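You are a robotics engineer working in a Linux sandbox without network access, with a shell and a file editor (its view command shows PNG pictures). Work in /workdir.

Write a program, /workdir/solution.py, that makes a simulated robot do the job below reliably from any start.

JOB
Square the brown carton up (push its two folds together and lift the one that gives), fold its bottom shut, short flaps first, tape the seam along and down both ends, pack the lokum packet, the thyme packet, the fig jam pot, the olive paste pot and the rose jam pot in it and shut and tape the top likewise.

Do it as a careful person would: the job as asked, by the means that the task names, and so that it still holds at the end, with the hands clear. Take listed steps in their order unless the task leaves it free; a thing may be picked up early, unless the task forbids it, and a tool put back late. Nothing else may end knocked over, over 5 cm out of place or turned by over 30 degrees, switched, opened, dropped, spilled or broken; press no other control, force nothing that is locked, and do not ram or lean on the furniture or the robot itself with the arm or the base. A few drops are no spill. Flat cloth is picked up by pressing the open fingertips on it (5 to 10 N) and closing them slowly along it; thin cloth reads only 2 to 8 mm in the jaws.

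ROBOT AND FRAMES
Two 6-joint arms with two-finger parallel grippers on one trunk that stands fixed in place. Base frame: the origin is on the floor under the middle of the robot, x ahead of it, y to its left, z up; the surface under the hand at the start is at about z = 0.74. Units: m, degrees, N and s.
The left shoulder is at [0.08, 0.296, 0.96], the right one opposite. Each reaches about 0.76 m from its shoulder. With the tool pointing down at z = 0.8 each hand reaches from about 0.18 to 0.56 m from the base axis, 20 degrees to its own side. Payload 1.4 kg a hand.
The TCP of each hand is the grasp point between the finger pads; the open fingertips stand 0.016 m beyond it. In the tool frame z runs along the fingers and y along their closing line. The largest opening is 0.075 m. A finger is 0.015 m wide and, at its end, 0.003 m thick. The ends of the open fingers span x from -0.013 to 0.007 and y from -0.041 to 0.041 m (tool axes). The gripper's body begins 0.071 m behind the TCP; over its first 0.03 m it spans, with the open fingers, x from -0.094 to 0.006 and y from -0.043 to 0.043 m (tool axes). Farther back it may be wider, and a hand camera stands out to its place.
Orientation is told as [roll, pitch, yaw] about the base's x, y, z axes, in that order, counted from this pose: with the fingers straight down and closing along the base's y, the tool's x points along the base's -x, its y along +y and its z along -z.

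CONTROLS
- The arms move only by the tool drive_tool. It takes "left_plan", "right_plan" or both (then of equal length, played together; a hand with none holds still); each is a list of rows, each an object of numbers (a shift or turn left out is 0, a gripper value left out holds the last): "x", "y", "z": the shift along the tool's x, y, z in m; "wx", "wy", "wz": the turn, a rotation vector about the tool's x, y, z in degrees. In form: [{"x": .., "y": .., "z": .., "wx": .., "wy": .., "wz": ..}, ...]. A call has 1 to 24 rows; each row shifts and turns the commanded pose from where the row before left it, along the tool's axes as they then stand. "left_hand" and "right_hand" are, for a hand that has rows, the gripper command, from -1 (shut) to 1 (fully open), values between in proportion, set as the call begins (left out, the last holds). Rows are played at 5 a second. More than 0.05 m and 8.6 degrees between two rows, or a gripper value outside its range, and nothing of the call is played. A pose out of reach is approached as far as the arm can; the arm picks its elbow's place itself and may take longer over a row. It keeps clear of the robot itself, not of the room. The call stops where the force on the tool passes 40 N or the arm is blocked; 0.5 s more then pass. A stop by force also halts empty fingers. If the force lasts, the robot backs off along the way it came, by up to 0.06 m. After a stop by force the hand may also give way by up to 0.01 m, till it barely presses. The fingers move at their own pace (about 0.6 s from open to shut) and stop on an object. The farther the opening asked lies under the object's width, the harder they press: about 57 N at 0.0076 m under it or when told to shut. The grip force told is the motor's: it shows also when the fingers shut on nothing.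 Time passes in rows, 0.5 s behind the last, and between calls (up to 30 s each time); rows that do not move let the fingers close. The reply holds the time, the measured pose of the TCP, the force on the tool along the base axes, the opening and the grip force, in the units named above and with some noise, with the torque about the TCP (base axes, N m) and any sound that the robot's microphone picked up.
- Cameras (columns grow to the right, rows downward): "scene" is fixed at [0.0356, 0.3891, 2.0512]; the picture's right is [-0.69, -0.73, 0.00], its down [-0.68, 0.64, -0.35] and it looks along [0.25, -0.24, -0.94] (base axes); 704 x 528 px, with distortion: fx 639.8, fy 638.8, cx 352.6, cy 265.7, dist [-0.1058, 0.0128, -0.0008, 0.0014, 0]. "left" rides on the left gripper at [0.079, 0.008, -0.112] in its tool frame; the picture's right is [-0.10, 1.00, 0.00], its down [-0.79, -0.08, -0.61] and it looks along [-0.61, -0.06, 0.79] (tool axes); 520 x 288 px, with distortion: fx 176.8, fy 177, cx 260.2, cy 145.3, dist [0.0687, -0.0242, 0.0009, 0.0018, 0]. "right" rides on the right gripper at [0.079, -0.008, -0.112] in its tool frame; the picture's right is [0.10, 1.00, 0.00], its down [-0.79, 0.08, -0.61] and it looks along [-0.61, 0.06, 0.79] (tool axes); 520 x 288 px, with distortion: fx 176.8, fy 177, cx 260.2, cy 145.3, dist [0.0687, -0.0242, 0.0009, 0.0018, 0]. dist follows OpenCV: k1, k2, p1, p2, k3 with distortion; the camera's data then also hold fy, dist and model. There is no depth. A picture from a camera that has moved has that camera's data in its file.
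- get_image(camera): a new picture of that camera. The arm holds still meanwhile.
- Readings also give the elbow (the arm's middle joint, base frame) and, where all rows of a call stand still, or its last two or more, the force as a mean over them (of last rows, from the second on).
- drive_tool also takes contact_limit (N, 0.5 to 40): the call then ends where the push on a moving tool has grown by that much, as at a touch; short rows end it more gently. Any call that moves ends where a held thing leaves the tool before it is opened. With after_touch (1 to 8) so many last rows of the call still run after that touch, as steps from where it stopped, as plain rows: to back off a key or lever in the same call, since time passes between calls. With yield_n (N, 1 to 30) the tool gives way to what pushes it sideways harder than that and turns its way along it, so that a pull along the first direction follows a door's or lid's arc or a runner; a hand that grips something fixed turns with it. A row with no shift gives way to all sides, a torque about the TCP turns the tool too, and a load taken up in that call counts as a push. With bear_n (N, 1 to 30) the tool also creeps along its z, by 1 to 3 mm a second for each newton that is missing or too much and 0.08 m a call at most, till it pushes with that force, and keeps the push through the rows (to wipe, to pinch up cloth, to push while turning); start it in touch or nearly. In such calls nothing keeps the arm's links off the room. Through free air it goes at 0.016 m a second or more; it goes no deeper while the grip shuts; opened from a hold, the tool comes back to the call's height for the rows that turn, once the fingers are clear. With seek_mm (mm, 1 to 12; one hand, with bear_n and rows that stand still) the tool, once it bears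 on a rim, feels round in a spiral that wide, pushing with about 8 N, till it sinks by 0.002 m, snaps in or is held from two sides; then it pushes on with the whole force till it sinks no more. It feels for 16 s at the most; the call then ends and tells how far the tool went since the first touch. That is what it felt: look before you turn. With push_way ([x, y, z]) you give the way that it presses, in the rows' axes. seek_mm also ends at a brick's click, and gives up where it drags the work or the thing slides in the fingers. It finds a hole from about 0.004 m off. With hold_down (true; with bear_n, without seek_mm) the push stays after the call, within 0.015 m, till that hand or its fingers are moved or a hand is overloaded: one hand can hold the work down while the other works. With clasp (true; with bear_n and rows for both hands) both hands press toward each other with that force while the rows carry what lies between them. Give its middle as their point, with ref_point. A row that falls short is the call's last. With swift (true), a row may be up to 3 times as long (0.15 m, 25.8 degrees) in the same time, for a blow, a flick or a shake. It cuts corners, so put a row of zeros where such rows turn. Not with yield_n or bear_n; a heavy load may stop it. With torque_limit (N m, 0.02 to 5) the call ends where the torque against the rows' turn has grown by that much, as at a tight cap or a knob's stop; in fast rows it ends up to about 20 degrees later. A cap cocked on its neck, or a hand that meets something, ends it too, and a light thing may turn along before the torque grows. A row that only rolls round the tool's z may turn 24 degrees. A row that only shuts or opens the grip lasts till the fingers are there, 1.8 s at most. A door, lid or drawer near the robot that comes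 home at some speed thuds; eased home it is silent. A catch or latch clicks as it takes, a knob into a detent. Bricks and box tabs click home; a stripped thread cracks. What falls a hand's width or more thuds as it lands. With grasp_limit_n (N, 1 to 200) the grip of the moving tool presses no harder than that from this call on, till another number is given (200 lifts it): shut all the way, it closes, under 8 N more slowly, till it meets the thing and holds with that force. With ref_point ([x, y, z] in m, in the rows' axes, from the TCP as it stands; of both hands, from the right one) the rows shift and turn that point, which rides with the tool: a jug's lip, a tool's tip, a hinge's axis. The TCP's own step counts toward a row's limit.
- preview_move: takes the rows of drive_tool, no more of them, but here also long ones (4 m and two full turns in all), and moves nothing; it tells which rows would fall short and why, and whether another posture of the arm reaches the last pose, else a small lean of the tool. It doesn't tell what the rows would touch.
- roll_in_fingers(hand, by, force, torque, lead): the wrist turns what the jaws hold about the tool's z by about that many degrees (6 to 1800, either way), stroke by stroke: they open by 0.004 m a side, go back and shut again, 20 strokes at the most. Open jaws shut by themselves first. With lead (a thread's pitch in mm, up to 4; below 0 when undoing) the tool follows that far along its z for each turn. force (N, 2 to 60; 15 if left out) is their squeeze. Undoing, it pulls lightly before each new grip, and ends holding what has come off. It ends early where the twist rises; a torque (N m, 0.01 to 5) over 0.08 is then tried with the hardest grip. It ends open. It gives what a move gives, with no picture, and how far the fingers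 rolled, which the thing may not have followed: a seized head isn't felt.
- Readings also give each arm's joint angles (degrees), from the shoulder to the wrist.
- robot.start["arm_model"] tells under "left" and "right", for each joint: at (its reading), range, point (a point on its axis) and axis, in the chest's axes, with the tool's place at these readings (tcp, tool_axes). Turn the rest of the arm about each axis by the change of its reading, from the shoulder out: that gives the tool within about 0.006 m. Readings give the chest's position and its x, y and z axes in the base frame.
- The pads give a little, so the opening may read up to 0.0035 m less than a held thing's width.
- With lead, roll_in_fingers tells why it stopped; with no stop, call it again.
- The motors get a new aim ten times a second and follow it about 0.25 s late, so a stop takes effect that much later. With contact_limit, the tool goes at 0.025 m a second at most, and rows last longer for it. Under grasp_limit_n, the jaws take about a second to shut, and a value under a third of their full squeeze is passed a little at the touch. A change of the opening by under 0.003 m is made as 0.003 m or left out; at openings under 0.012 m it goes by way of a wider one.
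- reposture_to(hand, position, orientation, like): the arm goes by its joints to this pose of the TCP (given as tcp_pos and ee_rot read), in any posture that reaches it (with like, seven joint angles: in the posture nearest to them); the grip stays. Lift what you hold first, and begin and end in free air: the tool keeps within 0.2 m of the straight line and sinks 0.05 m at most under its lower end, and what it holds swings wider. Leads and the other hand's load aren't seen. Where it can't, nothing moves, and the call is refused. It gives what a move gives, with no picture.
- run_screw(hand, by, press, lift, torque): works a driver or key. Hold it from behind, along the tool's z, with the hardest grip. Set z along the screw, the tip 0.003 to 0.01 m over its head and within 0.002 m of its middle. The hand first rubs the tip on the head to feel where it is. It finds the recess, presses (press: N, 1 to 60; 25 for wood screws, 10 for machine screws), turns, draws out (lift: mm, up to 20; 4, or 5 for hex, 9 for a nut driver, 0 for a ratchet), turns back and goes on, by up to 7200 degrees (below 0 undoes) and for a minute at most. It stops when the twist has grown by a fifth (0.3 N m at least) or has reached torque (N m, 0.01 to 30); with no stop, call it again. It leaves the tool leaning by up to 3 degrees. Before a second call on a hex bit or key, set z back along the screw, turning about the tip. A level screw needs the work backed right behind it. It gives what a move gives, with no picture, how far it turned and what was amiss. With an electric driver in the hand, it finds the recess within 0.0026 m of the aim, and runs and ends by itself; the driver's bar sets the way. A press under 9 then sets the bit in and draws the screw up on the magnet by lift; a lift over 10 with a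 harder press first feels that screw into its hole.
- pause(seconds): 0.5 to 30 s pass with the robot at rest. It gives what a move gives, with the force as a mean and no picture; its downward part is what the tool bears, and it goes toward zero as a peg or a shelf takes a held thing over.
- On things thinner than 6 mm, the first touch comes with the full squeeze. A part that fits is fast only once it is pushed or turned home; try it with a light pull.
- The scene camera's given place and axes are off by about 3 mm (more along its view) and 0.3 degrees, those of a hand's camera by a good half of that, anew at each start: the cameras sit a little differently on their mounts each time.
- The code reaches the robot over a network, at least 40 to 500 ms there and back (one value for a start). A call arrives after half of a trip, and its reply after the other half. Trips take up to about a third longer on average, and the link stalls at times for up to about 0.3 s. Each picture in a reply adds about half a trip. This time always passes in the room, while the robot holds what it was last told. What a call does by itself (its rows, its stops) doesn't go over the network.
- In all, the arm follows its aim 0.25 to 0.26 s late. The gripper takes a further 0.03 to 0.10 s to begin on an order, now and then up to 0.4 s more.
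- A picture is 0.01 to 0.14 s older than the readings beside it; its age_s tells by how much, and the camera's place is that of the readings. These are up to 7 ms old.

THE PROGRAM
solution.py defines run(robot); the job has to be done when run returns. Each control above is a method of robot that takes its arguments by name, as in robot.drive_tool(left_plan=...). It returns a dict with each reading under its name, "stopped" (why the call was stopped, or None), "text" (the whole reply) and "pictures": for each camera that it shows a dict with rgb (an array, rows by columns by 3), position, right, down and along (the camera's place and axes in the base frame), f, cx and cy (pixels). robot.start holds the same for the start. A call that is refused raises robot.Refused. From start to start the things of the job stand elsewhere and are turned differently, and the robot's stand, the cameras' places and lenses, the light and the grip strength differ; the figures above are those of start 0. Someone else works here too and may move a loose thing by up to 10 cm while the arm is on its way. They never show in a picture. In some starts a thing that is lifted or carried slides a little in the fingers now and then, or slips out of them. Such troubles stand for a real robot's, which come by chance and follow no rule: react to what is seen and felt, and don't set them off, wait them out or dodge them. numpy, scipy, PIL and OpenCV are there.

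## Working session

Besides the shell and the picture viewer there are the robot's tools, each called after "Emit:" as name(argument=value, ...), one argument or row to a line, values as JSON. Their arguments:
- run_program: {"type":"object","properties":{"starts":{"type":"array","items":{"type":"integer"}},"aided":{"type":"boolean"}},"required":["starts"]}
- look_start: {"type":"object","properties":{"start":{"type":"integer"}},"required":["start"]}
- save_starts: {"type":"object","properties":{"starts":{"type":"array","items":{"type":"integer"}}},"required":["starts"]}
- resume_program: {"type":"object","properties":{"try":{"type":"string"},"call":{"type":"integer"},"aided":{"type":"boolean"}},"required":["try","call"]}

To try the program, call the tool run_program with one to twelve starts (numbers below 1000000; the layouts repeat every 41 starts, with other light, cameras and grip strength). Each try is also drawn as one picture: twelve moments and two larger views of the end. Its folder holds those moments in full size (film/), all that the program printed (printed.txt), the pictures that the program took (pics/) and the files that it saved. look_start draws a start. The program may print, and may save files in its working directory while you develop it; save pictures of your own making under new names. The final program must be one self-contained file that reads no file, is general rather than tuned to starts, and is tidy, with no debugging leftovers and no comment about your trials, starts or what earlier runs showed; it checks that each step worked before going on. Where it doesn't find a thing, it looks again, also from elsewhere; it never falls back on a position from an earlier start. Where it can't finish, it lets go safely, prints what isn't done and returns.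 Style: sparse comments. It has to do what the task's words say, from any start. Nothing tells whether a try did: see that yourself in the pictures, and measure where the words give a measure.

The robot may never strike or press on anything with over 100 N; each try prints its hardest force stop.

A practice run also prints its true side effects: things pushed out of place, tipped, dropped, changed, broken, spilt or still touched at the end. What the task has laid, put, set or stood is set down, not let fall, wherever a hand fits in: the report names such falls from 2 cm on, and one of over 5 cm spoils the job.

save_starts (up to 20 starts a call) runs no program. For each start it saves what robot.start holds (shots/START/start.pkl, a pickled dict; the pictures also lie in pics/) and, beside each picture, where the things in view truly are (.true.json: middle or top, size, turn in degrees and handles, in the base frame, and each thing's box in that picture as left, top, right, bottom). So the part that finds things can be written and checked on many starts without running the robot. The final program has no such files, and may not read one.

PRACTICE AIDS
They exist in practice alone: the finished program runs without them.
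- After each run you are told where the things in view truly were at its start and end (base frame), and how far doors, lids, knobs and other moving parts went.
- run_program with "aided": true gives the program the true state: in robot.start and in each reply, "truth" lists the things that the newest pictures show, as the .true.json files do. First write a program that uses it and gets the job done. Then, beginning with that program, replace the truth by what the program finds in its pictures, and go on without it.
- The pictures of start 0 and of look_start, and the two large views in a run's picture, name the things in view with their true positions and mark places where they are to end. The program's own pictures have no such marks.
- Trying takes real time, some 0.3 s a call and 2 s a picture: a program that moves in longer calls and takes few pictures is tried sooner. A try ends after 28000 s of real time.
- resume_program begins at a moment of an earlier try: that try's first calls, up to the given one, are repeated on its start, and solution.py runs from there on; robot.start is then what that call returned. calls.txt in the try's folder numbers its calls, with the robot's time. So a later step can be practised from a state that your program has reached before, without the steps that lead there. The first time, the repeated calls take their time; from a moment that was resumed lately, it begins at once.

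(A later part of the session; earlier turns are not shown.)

```bash
cd /workdir && sed -n 1,400p steps.py
```

```text
from table import *

# ---------------------------------------------------------------- the job

def finger_at(point, R, width):
    """The pose that has the end of the lower finger at the point."""
    return tip_at(point, R, V(-0.001, -np.sign(R[2, 1]) * (width / 2 + 0.002), 0.016))


def flap_push(hinge, tool, angle, force=0, gap=0, radius=0.058, along=0, way=1):
    """The fingertips on a flap, to fold it in (way 1) or out (way -1). One that leans out is first pushed level."""
    face = hinge @ Pose(ry(angle) @ V(0, 0, FLAP), ry(max(angle, 0) if way > 0 else angle))
    return Aim(tip_at(face @ V(-CARD / 2 - way * (0.0065 + gap), along, radius - FLAP), tool), way * force * face.R[:, 0])


def flap_grip(carton, along, lean, flip):
    """The tool pinching the front flap."""
    flap = carton.hinge('front') @ Pose(R=ry(carton.flaps['front'] if carton.flaps['front'] > 12 else -3))
    return flap @ tip_at(V(-CARD / 2, along, FLAP - 0.025), rx(lean) @ rz(90 * flip) @ DOWN)


def gun_at(frame, y, z, lean, tilt=0):
    """The gun with its roller over the seam, its handle leaning the way it goes."""
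    R = ry(tilt) @ -np.column_stack([V(0, sind(lean), cosd(lean)), V(0, cosd(lean), -sind(lean)), X])
    return frame @ Pose(V(0, y, z) - R @ ROLLER, R)


SIDE_GRIPS = {'left': (0.05, -45, -1), 'right': (-0.05, 40, 1)}
FLAP_GRIPS = {'left': list(product((0, 0.03), range(-60, -19, 10), [-1])), 'right': list(product((-0.04, 0, 0.04), range(-40, 41, 10), (1, -1)))}
MISHAPS = (Trouble, LookupError, ValueError, cv2.error)
OTHER = {'left': 'right', 'right': 'left'}
SHORT = {'left': 'near', 'right': 'far'}
# Across and along the carton, and the hand's lean.
SLOTS = {'thyme packet': (0.029, 0.054, 3), 'lokum packet': (-0.029, 0.051, 3), 'fig jam pot': (0, -0.02, 15),
         'rose jam pot': (0.03, -0.064, 30), 'olive paste pot': (-0.03, -0.064, 30)}


class Job(Tidier):
    ledge, begun = 0.0045, ()

    def pin(self):
        """Pins the edge of the flat carton's lower layer, which stands out a little. False if the finger missed it."""
        def at(x, z):
            point = self.carton.frame @ V(x, 0.068, z)
            slope = np.clip((point[0] - 0.188) / 0.185, 0.3, 0.53)
            return finger_at(point, self.carton.frame.R @ axes(V(slope, 0, -np.sqrt(1 - slope ** 2)), x=Y), 0.002)

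        def height():
            return (self.left.pose @ finger_at(V(0, 0, 0), self.left.pose.R, 0.002).inv()).p[2] - TABLE

        self.approach('left', [0], lambda _: [at(-0.135, 0.045)], 0, self.see)
        self.reach('left', at(-0.14, 0.015))
        self.move('left', at(-0.138, 0), Aim(at(-0.138, 0), -10 * Z), speed=0.03, wait=1)
        table = height()
        z = table + 0.005
        self.move('left', Aim(at(-0.138, 0), -Z), at(-0.136, z), at(-0.123, z), speed=0.03, wait=1)
        hs = [height() - table]
        while height() < table + self.ledge and z < table + 0.016:
            z += 0.0012
            self.move('left', at(-0.122, z), wait=1)
            hs.append(height() - table)
        self.move('left', at(-0.114, z), speed=0.03, wait=1)
        hs.append(height() - table)
        self.move('left', Aim(at(-0.114, z - 0.003), 2 * self.carton.frame.R[:, 0] - 10 * Z), speed=0.03, wait=1)
        layers = round((height() - table) / CARD)
        self.note('pin', table, *hs, height() - table)
        self.ledge -= 0.0013 * np.sign(layers - 1)
        return layers == 1

    def open_flat(self):
        """Lifts the far fold while the lower layer is pinned, and bends the walls well past square."""
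        def under(y, z):
            return finger_at(frame @ V(-0.105, y, z), frame.R @ rz(np.interp(y, (-0.12, 0), (0, 15))) @ axes(Y - Z, x=-X), 0.075)

        def lift(angle, force):
            normal = V(0, sind(angle), cosd(angle))
            return Aim(under(*(V(0, -0.03, 0.0035) + 0.123 * V(0, -cosd(angle), sind(angle)) - 0.005 * normal)[1:]), force * frame.R @ normal)

        frame = self.carton.frame
        self.travel('right', under(-0.2, 0.06), 0.075)
        if pinned := self.pin():
            frame = self.carton.frame
            self.move('right', under(-0.2, 0.06), under(-0.195, 0.014), speed=0.08)
            self.move('right', Aim(under(-0.19, 0), -Z), Aim(under(-0.158, 0), frame.R[:, 1] - 0.5 * Z), speed=0.03, wait=1)
            self.move('right', *[lift(angle, 2) for angle in (8, 17, 30)], speed=0.03)
            self.move('right', *[lift(angle, 2.5) for angle in range(45, 121, 15)], speed=0.06, wait=8)
            self.move('right', lift(100, 1), lift(80, 1), lift(60, 0), lift(40, 0), lift(40, 0).pose + frame.R @ V(-0.02, -0.05, 0.05), speed=0.07)
            self.carton = self.carton.but(angle=55, keep='front')
        pose = self.left.aim.pose
        self.move('left', pose, pose + frame.R @ V(-0.012, 0, 0.02), pose + frame.R @ V(-0.05, 0.04, 0.1), speed=0.1)
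        self.see(loose=['angle'] if pinned else [])

    def stand_up(self):
        """Hooks the upper flap of the lying carton, pinches it and stands the carton up by it."""
        def at(frame, point, pitch, width=0):
            R = ry(pitch) @ axes(V(cosd(3), sind(3), 0), y=-Z)
            return frame @ tip_at(point + 0.026 * ry(pitch)[:, 0], R, V(-0.003, width / 2, 0.016))

        def hook(pitch, raised=0, width=0.05, shift=(-0.05, 0, -0.008)):
            edge = self.carton.hinge('back') @ V(-CARD / 2, 0, FLAP)
            point = tall * X + ry(raised) @ V(-tall, 0, edge[2] - TABLE)
            return at(on_table(*edge[:2], self.carton.place[2]), point + shift, pitch, width)

        tall = WALL + 2 * FLAP
        goal = on_table(self.fold_spot[0] + 0.025, self.fold_spot[1], 0)
        pitch = self.approach('right', range(25, 56, 3), lambda pitch: [hook(pitch)], 0.05, self.see, cost=float, ample=5)
        self.reach('right', hook(pitch))
        self.move('right', hook(pitch, shift=-0.008 * Z), speed=0.06)
        self.move('right', hook(pitch, 3, 0.022, 0), hook(25, 12, 0.022, 0), speed=0.07, grip={'right': 0.022})
        self.move('right', start := hook(25, 20, 0, 0), speed=0.07, grip={'right': 0}, wait=1, grasp_limit_n=200)
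        if self.right.width < 0.001:
            raise Trouble('the flap of the lying carton is not to be taken')
        end = at(goal, tall * Z, 84)
        upright = Carton('open', [*place_of(goal), self.carton.angle, 0, 0, 0, 0])
        self.or_else = [self.carton]
        self.carton = upright.but(upright.place + (goal.p + 0.018 * X - upright.hinge('back').p) * V(1, 1, 0))
        self.move('right', *[start.toward(end, t) + (0.008 + 0.03 * sind(180 * t) + 0.012 * (t < 1)) * Z for t in (0.25, 0.5, 0.75, 1)], wait=1)
        self.move('right', Aim(end, -1.0 * Z), speed=0.04, wait=1)
        self.move('right', end + 0.002 * Z, wait=1, grip={'right': 0.012})
        self.rig.jaws('right', 0.045)
        self.move('right', end + V(-0.015, 0, 0.045), end + V(-0.04, -0.15, 0.04))
        self.see(loose=['angle'])

    def square_up(self):
        for _ in range(9):
            if self.carton.stance != 'lying':
                return
            if self.carton.angle < 40:
                self.place_flat()
                self.open_flat()
            else:
                self.park('left')
                self.stand_up()
        raise Trouble('the flat carton does not open')

    def flap_aims(self, goal, grip):
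        poses = [flap_grip(self.carton.but(place), *grip) for place in (self.carton.place, self.carton.place if goal is None else goal)]
        return [back(poses[0], 0.025) + 0.03 * Z, *poses, back(poses[1], 0.025) + 0.03 * Z]

    def take_flap(self, hand, grips, goal=None):
        """Pinches the front flap, in a way that reaches the goal too."""
        aims = partial(self.flap_aims, goal)
        for _ in range(3):
            grip = self.approach(hand, grips, aims, 0.04, self.see, cost=lambda grip: 0.1 * abs(grip[1]) + 100 * abs(grip[0]))
            self.move(hand, *aims(grip)[:2], speed=0.08)
            if self.rig.jaws(hand, 0, 40) > 0.001:
                self.move(hand, Aim(aims(grip)[1], -1.5 * Z))
                return grip
            self.leave_flap(hand)
        raise Trouble('the front flap is not to be taken')

    def leave_flap(self, hand):
        pose = self.arms[hand].aim.pose
        self.move(hand, pose)
        self.rig.jaws(hand, 0.035)
        self.move(hand, back(pose, 0.025) + 0.03 * Z, speed=0.1)

    def lead(self, hand, grip, goal):
        """Slides the carton to a place by the flap that the hand holds."""
        way = [self.carton.but(place) for place in np.linspace(self.carton.place, goal, 4)]
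        self.follow(0.09, **{hand: [Aim(flap_grip(carton, *grip), -1.5 * Z) for carton in way[1:] + way[-1:]]})
        self.carton = way[-1]

    def is_at(self, place, slack=1):
        miss = place - self.carton.place
        return np.hypot(*miss[:2]) < 0.01 * slack and abs(miss[2]) < 3 * slack

    def shift(self, goal, slack=1):
        """Slides the standing carton to a place, with as many grips as that takes."""
        def handy(choice):
            hand, aims = choice[1], partial(self.flap_aims, self.carton.place + choice[0] * miss)
            return max(self.margin(hand, aims(grip), 0.04, self.space(skip=['carton'])) for grip in FLAP_GRIPS[hand])

        for attempt in range(6):
            if self.is_at(goal, slack + 0.3 * attempt):
                return
            miss = goal - self.carton.place
            share, hand = max(product((1, 0.5, 0.25), SIDE), key=lambda choice: min(handy(choice), 10))
            stage = self.carton.place + share * miss
            self.park(OTHER[hand])
            self.lead(hand, self.take_flap(hand, FLAP_GRIPS[hand], stage), stage)
            self.leave_flap(hand)
            self.see('scene', hand)
        raise Trouble('the carton does not get to its place')

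    def fold_short(self, hand):
        """Pushes a short flap in with both open fingers, which squares the walls too, and creases it."""
        def push(angle, force=0, gap=0):
            hinge = square.hinge(wall)
            lean, spin = np.interp(angle, (0, 120, 150), ((45, 34, 27), (32, 25, 24))[hand == 'right']), (3, 8)[hand == 'right']
            tool = turn(SIDE[hand] * spin * hinge.R @ ry(angle)[:, 0]) @ hinge.R @ leaning(0, lean)
            radius, along = np.interp(angle, (0, 90), (0.051, 0.058)), -SIDE[hand] * np.interp(angle, (30, 75), (0.012, 0.002))
            return flap_push(hinge, tool, angle, force, gap, radius, along)

        wall = SHORT[hand]
        for _ in range(3):
            square, start = self.carton.but(angle=90, keep='front'), np.clip(self.carton.flaps[wall] - 15, 0, 40)
            gap = 0.025 + 0.1 * max(0, cosd(self.carton.angle) / sind(self.carton.angle)) * (hand == 'right')
            self.travel(hand, push(start, 0, gap), 0.075)
            self.move(hand, push(start, 0, gap - 0.02), push(start, 2), *[push(angle, 4.5) for angle in (15, 30, 45) if angle > start], speed=0.06)
            self.move(hand, *[push(angle, 4.5) for angle in range(60, 121, 15)], speed=0.06, grip={hand: 0.05})
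            self.sweep({hand: push}, (130, 138, 144, 144), lambda _: 5, 7.5)
            self.note('crease', wall)
            self.robot.pause(seconds=15)
            self.move(hand, *map(push, (120, 100, 80)), push(50, 0, 0.02), push(50, 0, 0.02).pose + 0.03 * SIDE[hand] * square.frame.R[:, 1] + 0.04 * Z, speed=0.1)
            self.carton = square.but(**{wall: 88})
            self.see(loose=['angle', wall])
            if self.carton.flaps[wall] > 70:
                return
        raise Trouble(f'the {wall} short flap does not stay folded')

    def check_flap(self, wall, angle):
        """Sees how a long flap has settled; if not near this angle, once more from elsewhere."""
        self.carton = expected = self.carton.but(**{wall: angle})
        with suppress(Trouble):
            self.see('scene', 'left', loose=[wall])
        if self.carton is expected or abs(self.carton.flaps[wall] - angle) > 12:
            self.carton = expected
            self.look_over([wall])

    def bend_long(self, wall, most, lean, dwell):
        """Folds a long flap by its corner, pressing down so that the carton stays, and lets the crease set."""
        def at(angle, force=0, out=0):
            flap = self.carton.hinge(wall) @ Pose(R=ry(angle))
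            return Aim(back(flap @ tip_at(V(-CARD / 2, 0.076 * side, 0.053), rx(-lean * side) @ rz(-90 * side) @ DOWN), out), -force * Z)

        side, rest = 1 if wall == 'front' else -1, 0.56 * most
        for _ in range(4):
            self.approach('left', [0], lambda _: [at(self.carton.flaps[wall], out=0.045)], 0.035, lambda: self.see('scene', 'left'))
            angle = self.carton.flaps[wall]
            self.move('left', at(angle, out=0.045), at(angle), speed=0.07, wait=1)
            if self.rig.jaws('left', 0, 200) > 0.001:
                self.move('left', at(angle, 7), *[at(step, 7) for step in range(most % 13, most + 1, 13) if step > angle], speed=0.06, spin=25)
                self.note('crease', wall)
                self.robot.pause(seconds=dwell)
                self.move('left', at((most + rest) / 2, 4), at(angle := rest))
            self.rig.jaws('left', 0.03)
            self.move('left', at(angle, out=0.05), speed=0.08)
            self.check_flap(wall, 0.92 * angle)
            if self.carton.flaps[wall] > rest - 12:
                return
        raise Trouble(f'the {wall} long flap does not bend')

    def fold_back_flap(self):
        """The right hand holds both short flaps down till the back flap lies on them."""
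        def push(angle, force=0, gap=0):
            tool = self.carton.frame.R @ leaning(-145, 55) @ rz(-70)
            return flap_push(self.carton.hinge('back'), tool, angle, force, gap, np.interp(angle, (25, 88), (0.062, 0.049)), -0.005)

        def hold(up, force=0, aside=0):
            return Aim(self.carton.frame @ tip_at(V(-0.043 - 0.1 * max(up, 0), -aside, self.carton.rim + up), leaning(0, 14)), -force * Z)

        self.approach('right', [0], lambda _: [hold(0.085, aside=0.008)], 0.075, lambda: self.see('scene', 'right'))
        self.reach('right', hold(0.04, aside=0.008).pose, speed=0.08)
        self.move('right', hold(0.012, 1), hold(-0.009, 3.5), speed=0.05)
        self.carton = self.carton.but(far=96, near=96)
        if self.carton.flaps['back'] < 18:
            self.bend_long('back', 52, 63, 1)
        start = self.carton.flaps['back']
        self.approach('left', [0], lambda _: [push(start - 2, 0, 0.02)], 0, lambda: self.see('scene', 'left'))
        self.move('left', push(start - 2, 0, 0.02), push(start), speed=0.05)
        angles = [angle for angle in (36, 50, 65, 78, 88, 88) if angle > start]
        if self.sweep({'left': push}, angles, lambda angle: np.interp(angle, (25, 55, 90), (0, 4, 6.5)), 10, {'right': hold(-0.009, 3.5)}):
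            self.move('left', push(89, 10))
        self.note('crease', 'back')
        self.move('right', hold(0), hold(0.085), speed=0.1)
        self.carton = self.carton.but(back=89, far=90, near=90)
        self.park('right')
        self.robot.pause(seconds=6)
        self.move('left', push(75), push(50), push(35), push(30, 0, 0.03), speed=0.08)
        self.check_flap('back', 52)

    def press_back_flap(self):
        """Keeps the short flaps, which lie under the back flap, out of the front flap's way."""
        def press(angle, force=0, up=0):
            point = V(0.028, -0.04, self.carton.rim + CARD + 0.042 * cosd(angle) / sind(angle) + up)
            return Aim(self.carton.frame @ tip_at(point, leaning(10, 17)), -force * Z)

        self.park('left')
        self.approach('right', [0], lambda _: [press(50, up=0.03)], 0, lambda: self.see('scene', 'right'))
        self.reach('right', press(50, up=0.008).pose)
        self.move('right', press(60, 1), press(75, 3), press(88, 6), speed=0.05)
        self.carton = self.carton.but(back=88, far=90, near=90)

    def fold_bottom_shorts(self):
        """One hand holds the carton by its front flap while the other folds."""
        if self.carton.flaps['far'] < 60:
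            goal = self.carton.place + self.fold_spot - self.carton.but(angle=90, keep='front').place
            self.shift(goal, 10)
            self.lead('left', self.take_flap('left', [SIDE_GRIPS['left']]), goal)
            self.see()
            self.fold_short('right')
        if self.carton.flaps['near'] < 60:
            self.take_flap('right', [SIDE_GRIPS['right']])
            self.leave_flap('left')
            self.fold_short('left')
            self.leave_flap('right')

    def fold_longs(self):
        self.shift(self.tape_spots[self.carton.stance])
        for _ in range(3):
            if self.carton.flaps['back'] < 42:
                self.park('left')
                self.fold_back_flap()
        if self.carton.flaps['back'] < 42:
            raise Trouble('the back long flap does not stay folded')
        if self.carton.stance == 'sealed' or self.carton.flaps['front'] > 15:
            self.press_back_flap()
            self.bend_long('front', 82, 43, 12)
            self.move('right', pose := self.right.aim.pose, pose + 0.07 * Z, speed=0.1)
            self.carton = self.carton.but(back=53)
        else:
            self.bend_long('front', 82, 43, 12)

    def take_gun(self):
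        """Turns the lying gun so that the hand can take it the way that it tapes, and lifts it."""
        def aims(_):
            pose = lying_gun(self.places['tape gun']) @ TAPING_GRIP
            return [pose + 0.07 * Z, pose]

        def handy(place):
            poses = [lying_gun(place) @ grip + z * Z for grip in (TAPING_GRIP, gun_grip(-0.08, 25, -1)) for z in (0, 0.07)]
            return min(map(self.right.room, poses)) > 12

        for _ in range(3):
            if min(map(self.right.room, aims(0))) < 5:
                goal = next(filter(handy, self.spots('tape gun', range(-30, 91, 10))), None)
                if goal is None:
                    raise Trouble('there is no room to turn the tape gun')
                self.slide_gun(goal)
            self.travel('right', aims(0)[0], 0.06)
            self.locate('tape gun', 'right')
            if min(map(self.right.room, aims(0))) < 5 or aims(0)[0].gap(self.right.aim.pose)[0] > 0.02:
                continue
            self.reach('right', aims(0)[0])
            self.reach('right', aims(0)[1], speed=0.08)
            if 0.018 < self.rig.jaws('right', 0, 200) < 0.027:
                self.right.load = (4.5, TAPING_GRIP.inv() @ V(0.02, -0.005, 0))
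                return self.lift('right', 'tape gun', placed(TAPING_GRIP.inv(), GUN_BALLS), 0.1)
            self.rig.jaws('right', 0.06)
            self.move('right', aims(0)[0])
        raise Trouble('the tape gun is not to be taken')

    def check_hold(self):
        """The gun has to sit in the fingers as it was taken."""
        tool = self.right.pose
        seat = tool.inv() @ find_held_gun(self.views('right'), tool @ TAPING_GRIP.inv())
        self.note('seat', *(TAPING_GRIP @ seat @ ROLLER - ROLLER))
        if np.linalg.norm(TAPING_GRIP @ seat @ ROLLER - ROLLER) > 0.02:
            self.held['right'] = placed(seat, GUN_BALLS)
            raise Slipped('the tape gun has slid in the fingers')

    def hold_flaps(self):
        """Presses both long flaps down with the open left hand."""
        def press(angle, force):
            point = V(0, 0.05, self.carton.rim + CARD + 0.031 * cosd(angle) / sind(angle))
            return Aim(self.carton.frame @ tip_at(point, leaning(-90, 35)), -force * Z)

        self.approach('left', [0], lambda _: [press(45, 0).pose + 0.03 * Z], 0.075, lambda: self.see('scene', 'left'))
        self.move('left', press(45, 0), press(55, 2), press(70, 8), press(88, 14), speed=0.06, wait=1)
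        self.carton = self.carton.but(front=89, back=89, near=90, far=90)
        with suppress(Trouble):
            self.see('scene', 'left')
        self.carton, self.or_else = self.carton.but(front=90, back=90), [self.carton.but(front=45, back=53)]

    def run_tape(self):
        """Up the far wall, along the seam and down the near wall, where the blade cuts."""
        def roll(y, z, lean, ahead=0, down=0, tilt=0):
            return Aim(gun_at(frame, y, z, lean, tilt) @ TAPING_GRIP, frame.R @ V(0, ahead, -down), TAPING_GRIP.inv() @ ROLLER)

        def roller():
            return frame.inv() @ self.right.pose @ TAPING_GRIP.inv() @ ROLLER

        def unrolls(stop, force):
            """Rolls on to a place on the seam. Whether tape is heard to come off the reel."""
            y, lean = ((-0.055, 15), (-0.02, 28), (0.02, 42), (0.055, 55), (0.08, 62))[stop]
            self.follow(0.05, 1.5, right=[roll(y, roller()[2], lean, 0, force)])
            return re.search(r'heard:.*\brip', self.rig.reply['text'])

        def hold(force, up=0, out=0):
            return Aim(frame @ tip_at(V(out, -0.025, top + up), leaning(-150, 52)), force * frame.R @ V(0, 0.2, -1))

        frame, top = self.carton.frame, self.carton.rim + CARD
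        level = top + 0.007
        self.travel('right', roll(-0.14, level + 0.02, -5))
        self.check_hold()
        self.move('right', roll(-0.14, level + 0.02, -5), roll(-0.14, level - 0.07, -8), speed=0.08)
        self.move('right', roll(-0.118, level - 0.07, -8), roll(-0.118, level - 0.07, -8, 5), speed=0.04, wait=1)
        wall = roller()[1]
        self.note('gun wall', level - top, wall)
        if abs(wall + 0.115) > 0.022:
            raise Trouble('the roller does not find the far wall')
        self.follow(right=[roll(wall, level - depth, -6, 5) for depth in (0.06, 0.042, 0.03, 0.025)])
        wall = roller()[1]
        self.move('right', roll(wall, level - 0.025, -6), speed=0.04)
        for _ in range(3):
            self.move('right', roll(wall - 0.004, level - 0.02, -5), roll(wall - 0.002, level + 0.004, -5), speed=0.04)
            for _ in range(4):
                self.follow(drag=1, right=[roll(wall + 0.023, level + 0.004, -5)])
                if roller()[1] > wall + 0.02:
```

```bash
cd /workdir && sed -n 400,800p steps.py
```

```text
                if roller()[1] > wall + 0.02:
                    break
            self.follow(drag=2, right=[roll(wall + 0.028, level, -5, 0, 5.5)])
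            if roller()[2] > level - 0.008:
                break
        else:
            raise Trouble('the roller does not get over the edge')
        self.follow(drag=2, right=[roll(wall + 0.042, level, 5, 0, 7), roll(wall + 0.06, level + 0.002, 15, 0, 7.5)])
        self.note('gun top')
        pose = self.left.aim.pose
        self.move('left', pose, pose + frame.R @ V(0, 0.02, 0.022))
        self.move('left', frame @ tip_at(V(0.12, 0.07, top + 0.06), leaning(-120, 55)), grip={'left': 0})
        for stop, force in enumerate((8, 8, 7.5, 6.5), 1):
            if not unrolls(stop, force):
                for again in (stop - 1, max(stop - 2, 0), stop - 1, stop):
                    unrolls(again, 10)
        self.move('left', hold(0, 0.04, 0.06), hold(0, 0.025, 0.015), hold(0, 0.008))
        if not any(self.move('left', hold(0), hold(force), speed=0.05) for force in (14, 11, 8)):
            raise Trouble('the left hand cannot hold the carton')
        self.note('gun end')
        level = roller()[2]
        for y in np.arange(0.086, 0.14, 0.008):
            self.follow(drag=1.5, right=[roll(y, level, 65, 0, 4.8)])
            if roller()[2] < level - 0.012:
                break
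        y, tilt = wall + 0.232, np.interp(frame.p[0], (0.39, 0.42), (7, 4))
        for depth in np.arange(0.024, 0.06, 0.006):
            self.follow(drag=2.5, right=[roll(y + 0.005, level - depth, 66, tilt=tilt)])
            if roller()[2] < level - 0.025:
                break
        for depth in (0.03, 0.036, 0.042, 0.048):
            self.follow(drag=1.5, right=[roll(y, level - depth, 66, -2.5, tilt=tilt)])
            if roller()[2] < level - 0.027:
                break
        self.follow(drag=1.5, right=[roll(y, level - depth - 0.002, 66, -5.5, tilt=tilt)])
        y = roller()[1]
        if y < wall + 0.205 or roller()[2] > level - 0.012:
            raise Trouble('the roller does not find the near wall')
        self.follow(drag=2.5, right=[roll(y, level - depth, 71 - 180 * depth, -6, tilt=tilt + 60 * depth) for depth in (0.042, 0.054, 0.066)])
        self.note('gun down')
        self.follow(right=[roll(roller()[1], level - 0.066, lean, -4, tilt=tilt + 4) for lean in (48, 33)])
        y = roller()[1]
        self.move('left', hold(9))
        self.move('right', roll(y, level - 0.06, 50, -2, tilt=tilt + 1), roll(y + 0.006, level - 0.055, 55, tilt=tilt), speed=0.05)
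        self.move('left', hold(0), hold(0, 0.025, 0.015), hold(0, 0.04, 0.05))
        self.park('left')
        self.move('right', roll(y + 0.02, level - 0.04, 47, tilt=tilt), roll(y + 0.028, level + 0.02, 42), speed=0.08)

    def check_tape(self):
        """Whether the tape lies along the seam and down both ends. It shows badly in glare, so there are several looks."""
        for part, hand in (('top', 'left'), ('near', 'left'), ('far', 'right')):
            patches = tape_patches(self.carton, part)
            points = np.vstack([patch @ (0.035 * CORNERS * V(1, 0.4, 0)) for patch in patches])
            seen, before = [[tape_contrast(view, patch) for patch in patches] for view in self.views('scene')], []
            while np.max(seen, 0).min() < 0.08 and len(before) < 3:
                self.watch(hand, points, 0.26, before, patches[0].R[:, 2])
                seen += [[tape_contrast(view, patch) for patch in patches] for view in self.views(hand)]
                before.append(self.camera_place(hand))
            self.note('tape', part, np.round(seen, 2).tolist())
            if ((np.max(seen, 0) < 0.08) & ((np.array(seen) >= 0).sum(0) > 1)).any():
                return False
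        return True

    def tape(self):
        shut = self.carton.stance in self.begun and self.carton.flaps['front'] > 75
        if shut and self.check_tape():
            return
        spot = self.tape_spots[self.carton.stance]
        if not shut:
            self.shift(spot, 2.3)
        elif not self.is_at(spot, 2.3):
            self.nudge(spot)
        self.take_gun()
        self.hold_flaps()
        if not self.is_at(spot, 4):
            raise Trouble('the carton is not in its place for taping')
        self.begun += (self.carton.stance,)
        self.run_tape()
        self.put_down('right')
        self.park('right')
        self.look_over()
        if self.carton.flaps['front'] < 75 or not self.check_tape():
            raise Trouble('the tape does not lie right')

    def drag_shut(self, goal):
        self.park('left')
        behind = self.carton.frame.R.T @ unit((self.carton.place - goal) * V(1, 1, 0))
        self.drag(goal, self.carton.rim + CARD, [0.025 * behind[:2]], (WIDE / 2, LONG / 2))

    def nudge(self, goal):
        """Brings the shut carton to a place by pushes on its walls, off their middle to turn it."""
        def contact(wall, offset):
            return rz(wall) @ V(-CARD, 0, 0) + rz(wall) @ V(-1, offset, 0) * V(WIDE, LONG, 0) / 2

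        def change(wall, offset, length):
            lever = np.cross(Z, contact(wall, offset)) / 0.085
            slide = length * np.linalg.solve(np.eye(3) + np.outer(lever, lever), rz(wall)[:, 0])
            return self.carton.frame.R @ slide + np.degrees(lever @ slide / 0.085) * Z

        def aims(wall, offset, length, option):
            spot = self.carton.frame @ Pose(contact(wall, offset) + (self.carton.rim - 0.018) * Z, rz(wall))
            return [spot @ tip_at(V(x, 0, z), tool(*option)) for x, z in ((-0.022, 0.045), (-0.022, 0), (length - 0.005, 0))]

        def tool(azimuth, lean, roll):
            return leaning(azimuth, lean) @ rz(roll)

        def hands(wall, offset, length):
            return [hand for hand in SIDE if self.choose(hand, options, partial(aims, wall, offset, length), 0, space, ample=1)]

        edge, space = Space([(Pose((0.1, 0, -0.08)), V(0.1, 0.2, 0.1))]), self.space(skip=['carton'])
        options = [option for option in product((0, -40, 40, -75, 75), (10, 25, 40), range(0, 360, 45))
                   if edge.clearance(placed(tip_at(-0.005 * X, tool(*option)), hand_balls(0))).min() > -0.008]
        pushes = list(product(range(0, 360, 90), (0, -0.4, 0.4, -0.8, 0.8), (0.008, 0.016, 0.028, 0.045)))
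        if np.hypot(*(goal - self.carton.place)[:2]) > 0.05:
            self.drag_shut(goal)
        for attempt in range(12):
            if self.is_at(goal, 1.1 + 0.1 * attempt):
                return
            changes = np.array([change(*push) for push in pushes])
            left = (goal - self.carton.place - changes) / V(0.01, 0.01, 2.5)
            then = np.linalg.norm(left[:, None] - changes / V(0.01, 0.01, 2.5), axis=2).min(1)
            ranked = [pushes[k] for k in np.argsort(np.minimum(np.linalg.norm(left, axis=1), then + 0.6) + 0.2 * np.linalg.norm(left, axis=1))]
            push, hand = next(((push, hand) for push in ranked[:30] for hand in hands(*push)), (None, None))
            if push is None:
                break
            self.park(OTHER[hand])
            way = aims(*push, self.approach(hand, options, partial(aims, *push), 0, lambda: self.see('scene', hand), cost=lambda option: 0.1 * abs(option[0])))
            self.reach(hand, way[1])
            self.move(hand, Aim(way[2], 0.6 * unit(way[2].p - way[1].p)), speed=0.04, wait=1)
            self.move(hand, *[pose + way[2].p - way[1].p - 0.02 * unit(way[2].p - way[1].p) for pose in way[1::-1]], speed=0.08)
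            self.carton = self.carton.but(self.carton.place + change(*push))
            self.note('nudge', hand, push, self.carton.place.round(3))
            self.see('scene', hand)
        raise Trouble('the carton does not get to its place')

    def tip_over(self, force, askew):
        """Lifts the carton between two fingertips beside its centre of weight, so that it swings a quarter turn. They grip only when nearly level."""
        def pivot(hand, option, y, z, gap=0, force=0):
            side, point = SIDE[hand], V(0, 0, 0.016)
            pose = tip_at(V(side * (WIDE / 2 + CARD + gap), y, z), leaning(90 + 90 * side + option[0], 78) @ rz(option[1]), point)
            return Aim(self.carton.frame @ pose, -side * force * self.carton.frame.R[:, 0], point)

        def aims(hand, option, stages=1):
            return [pivot(hand, option, *at) for y, z, top in grips[:stages] for at in ((y, z, 0.025), (y, z), (y - 0.02, top), (y - 0.02, 0.103, 0.025))]

        def both(*way, **options):
            self.rig.move(**{hand: [pivot(hand, chosen[hand], *at) for at in way] for hand in SIDE}, **options)
            self.note('tips', way[-1])

        def space():
            return self.space(skip=['carton'], more=[(self.carton.frame @ Pose((0, 0, 0.15)), V(WIDE / 2 - 0.002, LONG / 2 + 0.05, 0.16))])

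        first = self.carton.stance == 'open'
        grips = [(0.04, 0.115, 0.2), (0.07, 0.1035, 0.172)] if first else [(0.057, 0.1035, 0.172)]
        (y, z, top), chosen, options = grips[0], {}, list(product((0, 5, 10, 15, 20), (0, -15, 15)))
        square = [option for option in options if option[0] <= askew]
        if first and not all(self.choose(hand, square, partial(aims, hand, stages=2), 0, space()) for hand in SIDE):
            self.nudge(self.turn_spot)
            self.park('left')
            self.park('right')
        for hand in SIDE:
            chosen[hand] = self.approach(hand, options, partial(aims, hand), 0, lambda: self.see('scene', hand), space=space(),
                                         cost=lambda option: 0.25 * abs(option[0] - 5) + 0.1 * abs(option[1]), ample=10)
        self.note('chosen', chosen)
        for hand in SIDE:
            self.reach(hand, pivot(hand, chosen[hand], y, z, 0.012).pose)
        both((y, z, 0.002), (y, z, 0, force), speed=0.04, wait=1)
        both((y - 0.01, z + 0.04, 0, force), (y - 0.02, top, 0, force), speed=0.06, wait=10)
        both((y - 0.02, top - 0.05, 0, force), (y - 0.02, 0.103, 0, force), speed=0.05)
        both((y - 0.02, 0.103), (y - 0.02, 0.106, 0.025), speed=0.05)
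        ends = (('tipped', 0.013), ('open', -0.02), ('sealed', 0.06)) if first else (('sealed', 0.037), ('tipped', -0.02))
        self.carton, *self.or_else = [Carton(stance, [*place_of(self.carton.frame @ Pose(along * Y))[:2], self.carton.place[2],
                                                      *((93, 0, 0, 0, 0) if stance == 'sealed' else (87, 90, 90, 90, 90))]) for stance, along in ends]
        self.see()

    def turn_over(self):
        for attempt, force in enumerate((5, 5, 4, 6, 3.5, 5)):
            if self.carton.stance != 'sealed':
                self.tip_over(force, 5 if attempt else 15)
        if self.carton.stance != 'sealed':
            raise Trouble('the carton does not turn over')

    def splay(self):
        """Bends the short flaps outward, to make room for the hand."""
        def push(hand, angle, force=0, gap=0):
            azimuth, leans = ((-90, (17, 3)), (-30, (np.interp(self.pack_spot[0], (0.37, 0.395), (12, 18)), 25)))[hand == 'right']
            tool = self.carton.frame.R @ leaning(azimuth, np.interp(-angle, (0, 70), leans))
            return flap_push(self.carton.hinge(SHORT[hand]), tool, angle, force, gap, np.interp(-angle, (0, 40), (0.054, 0.048)), way=-1)

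        for hand in SIDE:
            self.approach(hand, [0], lambda _: [push(hand, 0, 0, 0.012).pose + 0.04 * Z], 0, lambda: self.see('scene', hand))
        self.rig.move(**{hand: [push(hand, 0, 0, 0.012).pose + 0.04 * Z, push(hand, 0, 0, 0.012), push(hand, 0)] for hand in SIDE}, speed=0.07)
        self.sweep({hand: partial(push, hand) for hand in SIDE}, range(-10, -71, -15), lambda angle: np.interp(-angle, (0, 20, 70), (0, 3, 4.5)), 7)
        self.robot.pause(seconds=6)
        self.rig.move(**{hand: [push(hand, -55), push(hand, -25), push(hand, -25).pose + 0.05 * Z] for hand in SIDE}, speed=0.1)
        self.carton = self.carton.but(near=-39, far=-39)
        self.see(loose=['near', 'far'])

    def make_ready(self):
        """Has the carton stand wide open where the left hand reaches into it."""
        for _ in range(4):
            wide = max(self.carton.flaps['near'], self.carton.flaps['far']) < -22
            self.shift(self.pack_spot, 1 + 0.8 * wide)
            if wide:
                return self.park('right')
            self.splay()
        raise Trouble('the short flaps do not stay out of the way')

    def picks(self, name, skip):
        """The ways to pick a good for packing, as `choose` takes them."""
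        def aims(option):
            pose = good_grip(name, self.places[name], *option)
            return [back(pose, 0.06), pose, pose + 0.06 * Z]

        return dict(hand='left', options=good_grips(name, self.places[name]), aims=aims, width=2 * GOODS[name][1][1] + 0.024,
                    space=self.space('left', (*skip, 'tray'), TRUNK_AIR), cost=lambda option: 0.3 * abs(option[1] - SLOTS[name][2]))

    def retrieve(self, name):
        """Stands a fallen good upright where it can be picked; the carton is moved aside for that. One that is stuck in the carton stays there."""
        def footprint(place):
            return box_balls(on_table(*place) + 0.01 * Z, V(0.035, 0.035, 0.001), 0.012)

        def tipping_places(tip):
            places = [V(*self.pack_spot[:2], 0) + shift for shift in product((0, 0.04, -0.03), (0.08, 0.04, 0.12, 0), range(0, 360, 30))]
            clear = self.space(skip=('table', name))
            return [place for place in places if clear.clearance(footprint(place)).min() > 0 and self.choose(**self.regrip(name, [place], tip, place))][:16]

        for _ in range(7):
            self.look_for(name)
            lie, self.lost[name] = self.lies[name], 0.12
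            in_the_way = Space(self.carton.but(self.pack_spot).plates()).clearance(footprint(self.places[name])).min() < 0.01
            if lie == UPRIGHT and (name in self.on_tray() or not in_the_way and self.choose(**self.picks(name, GOODS))):
                return
            if (abs(self.carton.frame.inv() @ V(*self.places[name][:2], TABLE)) < (WIDE / 2, LONG / 2, 1)).all():
                if not self.carry(name, [self.homes[name]]):
                    del self.places[name]
                    return
            elif not self.is_at(aside := self.pack_spot - 0.16 * Y, 3):
                self.shift(aside, 2.5)
                self.park('right')
            elif lie == UPRIGHT:
                if not self.carry(name, [self.homes[name]]):
                    return
            else:
                tip = 55 if lie[1] else 84
                goals = tipping_places(tip)
                if not (self.carry(name, goals, tip) or self.carry(name, goals)):
                    break
        raise Trouble(f'the fallen {name} is not to be set upright')

    def pack_good(self, name):
        def put(x, y, z, lean):
            return self.carton.frame @ tip_at(V(x, y, z + 2 * half[2] - 0.011), ry(-400 * x) @ leaning(-90, lean), HOLD)

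        _, half, is_round = GOODS[name]
        across, along, lean = SLOTS[name]
        along -= 0.018 * (not is_round)
        if name in self.lost and name in self.places:
            self.retrieve(name)
        if name not in self.places:
            return
        self.make_ready()
        self.lost[name] = 0.12
        self.homes.setdefault(name, self.places[name])
        if self.choose(**self.picks(name, GOODS)) is None and name in self.on_tray():
            self.find_goods(self.places['tray'], self.on_tray())
            self.clear_tray()
        how = self.picks(name, [name] if self.choose(**self.picks(name, [name])) else GOODS)
        self.take_good(name, *how['aims'](self.approach(look=lambda: self.locate(name, 'left'), **how))[:2])
        self.travel('left', put(0, -0.03, 0.195, 25))
        self.see('scene', 'left')
        if not self.is_at(self.pack_spot, 3.5):
            raise Trouble('the carton is not in its place for packing')
        way = [put(0, -0.03, 0.195, 25), put(0, np.clip(along, -0.04, 0), 0.12, max(lean, 15)), put(0.8 * across, along, 0.062, lean)]
        self.move('left', *way, speed=0.08)
        self.reach('left', way[-1], 0.003)
        self.move('left', put(across, along, 0.02, lean), Aim(put(across, along, 0.013, lean), -Z), speed=0.05, wait=1)
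        self.note('put', name)
        if (self.left.tip - self.left.aim.pose @ TIP)[2] > 0.016:
            raise Trouble(f'the {name} does not get to the floor of the carton')
        self.unload('left')
        self.rig.jaws('left', self.left.width + 0.012)
        self.move('left', *way[::-1], speed=0.12)
        self.note('left', name)

    def fold_top_shorts(self):
        def push(hand, angle, force=0, gap=0):
            lean = np.interp(angle, (-20, 40, 100, 145), (0, 38, 38, 30))
            tool = leaning(-90, lean) if hand == 'left' else ry(-np.interp(self.pack_spot[0], (0.37, 0.395), (12, 23))) @ rx(lean) @ leaning(55, 0)
            return flap_push(self.carton.hinge(SHORT[hand]), self.carton.frame.R @ tool, angle if hand == 'left' else min(angle, 122), force, gap, 0.053)

        start = min(self.carton.flaps['near'], self.carton.flaps['far'])
        for hand in SIDE:
            self.approach(hand, [0], lambda _: [push(hand, start, 0, 0.018)], 0, lambda: self.see('scene', hand))
        self.rig.move(**{hand: [push(hand, start, 0, 0.018), push(hand, start)] for hand in SIDE}, speed=0.06)
        self.sweep({hand: partial(push, hand) for hand in SIDE}, [*np.arange(start + 12, 135, 18), 142, 150],
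                   lambda angle: np.interp(angle - start, (0, 20, 130), (0, 3, 4.5)), 7)
        self.robot.pause(seconds=12)
        self.rig.move(**{hand: [*(push(hand, angle) for angle in (130, 110, 90)), push(hand, 60, 0, 0.01),
                                push(hand, 60, 0, 0.01).pose + 0.04 * Z + 0.02 * SIDE[hand] * self.carton.frame.R[:, 1]] for hand in SIDE}, speed=0.1)
        self.carton = self.carton.but(near=90, far=72)
        self.see(loose=['near', 'far'])
        if min(self.carton.flaps['near'], self.carton.flaps['far']) < 55:
            raise Trouble('the short flaps do not stay folded')

    def put_back(self):
        """The carton makes way for the tray, and after a failure for the hand too."""
        self.slide_gun(self.homes['tape gun'])
        if 'tray' in self.homes:
            home = Space([(on_table(*self.homes['tray']), BULK['tray'])])
            for shift in np.arange(0.05 * bool(self.failed), 0.3, 0.02):
                goal = self.carton.place - shift * Y
                if home.clearance(box_balls(on_table(*goal), V(WIDE / 2, LONG / 2, 0.001), 0.012)).min() > 0.015:
                    break
            if shift:
                self.drag_shut(goal)
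            self.park('right')
            self.slide_tray(self.homes['tray'])
        for hand in SIDE:
            self.park(hand)

    def let_go(self):
        """Eases off, puts down what the hands carry and takes them clear."""
        for hand, arm in self.arms.items():
            if hand in self.taken and not (arm.grips and arm.width > 0.5 * arm.carries):
                name, place, _ = self.taken[hand]
                self.places[name] = V(*(place + arm.tip)[:2] / 2, place[2])
                self.lost[self.unload(hand)] = 0.15 + np.hypot(*(place - arm.tip)[:2]) / 2
            arm.rebase()
            self.move(hand, arm.aim.pose, wait=1)
            if hand in self.taken:
                continue
            if arm.grips:
                self.rig.jaws(hand, arm.width + 0.022)
            self.move(hand, back(arm.aim.pose, 0.04) + 0.04 * Z, speed=0.08)
        for hand in sorted(SIDE, key=self.taken.__contains__):
            if hand in self.taken:
                self.put_down(hand)
            self.park(hand)

    def recover(self):
        self.let_go()
        if 'unknown' not in self.things:
            self.look_over(() if min(self.carton.flaps.values()) > 85 else ('angle', *WALLS))
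            if 'tape gun' in self.lost:
                self.watch('right', ring(V(*self.places['tape gun'][:2], TABLE), 0.7 * self.lost['tape gun'], 0.03), 0.35)
                self.locate('tape gun', 'right', radius=self.lost['tape gun'])
                del self.lost['tape gun']
            self.park('left')

    def do(self, step):
        """Does a step; after a mishap it lets go, looks at how things stand and goes on from there."""
        mishaps, self.failed = 0, []
        while True:
            try:
                if mishaps:
                    self.recover()
                return step()
            except MISHAPS + (self.robot.Refused,) as trouble:
                self.note('trouble', trouble)
                mishaps += 0.4 if isinstance(trouble, Slipped) else 1
                self.failed += [self.tried] * (not isinstance(trouble, Slipped))
                if mishaps >= 4:
                    raise Trouble(trouble) from trouble

    def note(self, *words):
        pass


def run(robot):
    job = Job(robot)
    steps = [(job.look_round, 'finding the things'), (job.clear_tray, 'making room'), (job.square_up, 'squaring the carton up'),
             (job.fold_bottom_shorts, 'the short bottom flaps'), (job.fold_longs, 'the long bottom flaps'), (job.tape, 'taping the bottom'),
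             (job.turn_over, 'turning the carton over'), *((partial(job.pack_good, name), f'packing the {name}') for name in SLOTS),
             (job.fold_top_shorts, 'the short top flaps'), (job.fold_longs, 'the long top flaps'), (job.tape, 'taping the top'),
             (job.put_back, 'putting the tape gun and the tray back')]
    for done, (step, _) in enumerate(steps):
        try:
            job.do(step)
        except Trouble as trouble:
            with suppress(*MISHAPS, robot.Refused):
                job.let_go()
            print(f'Stopped: {trouble}. Not done: ' + ', '.join(what for _, what in steps[done:]) + '.')
            return
    print('The carton is packed and taped.')
```

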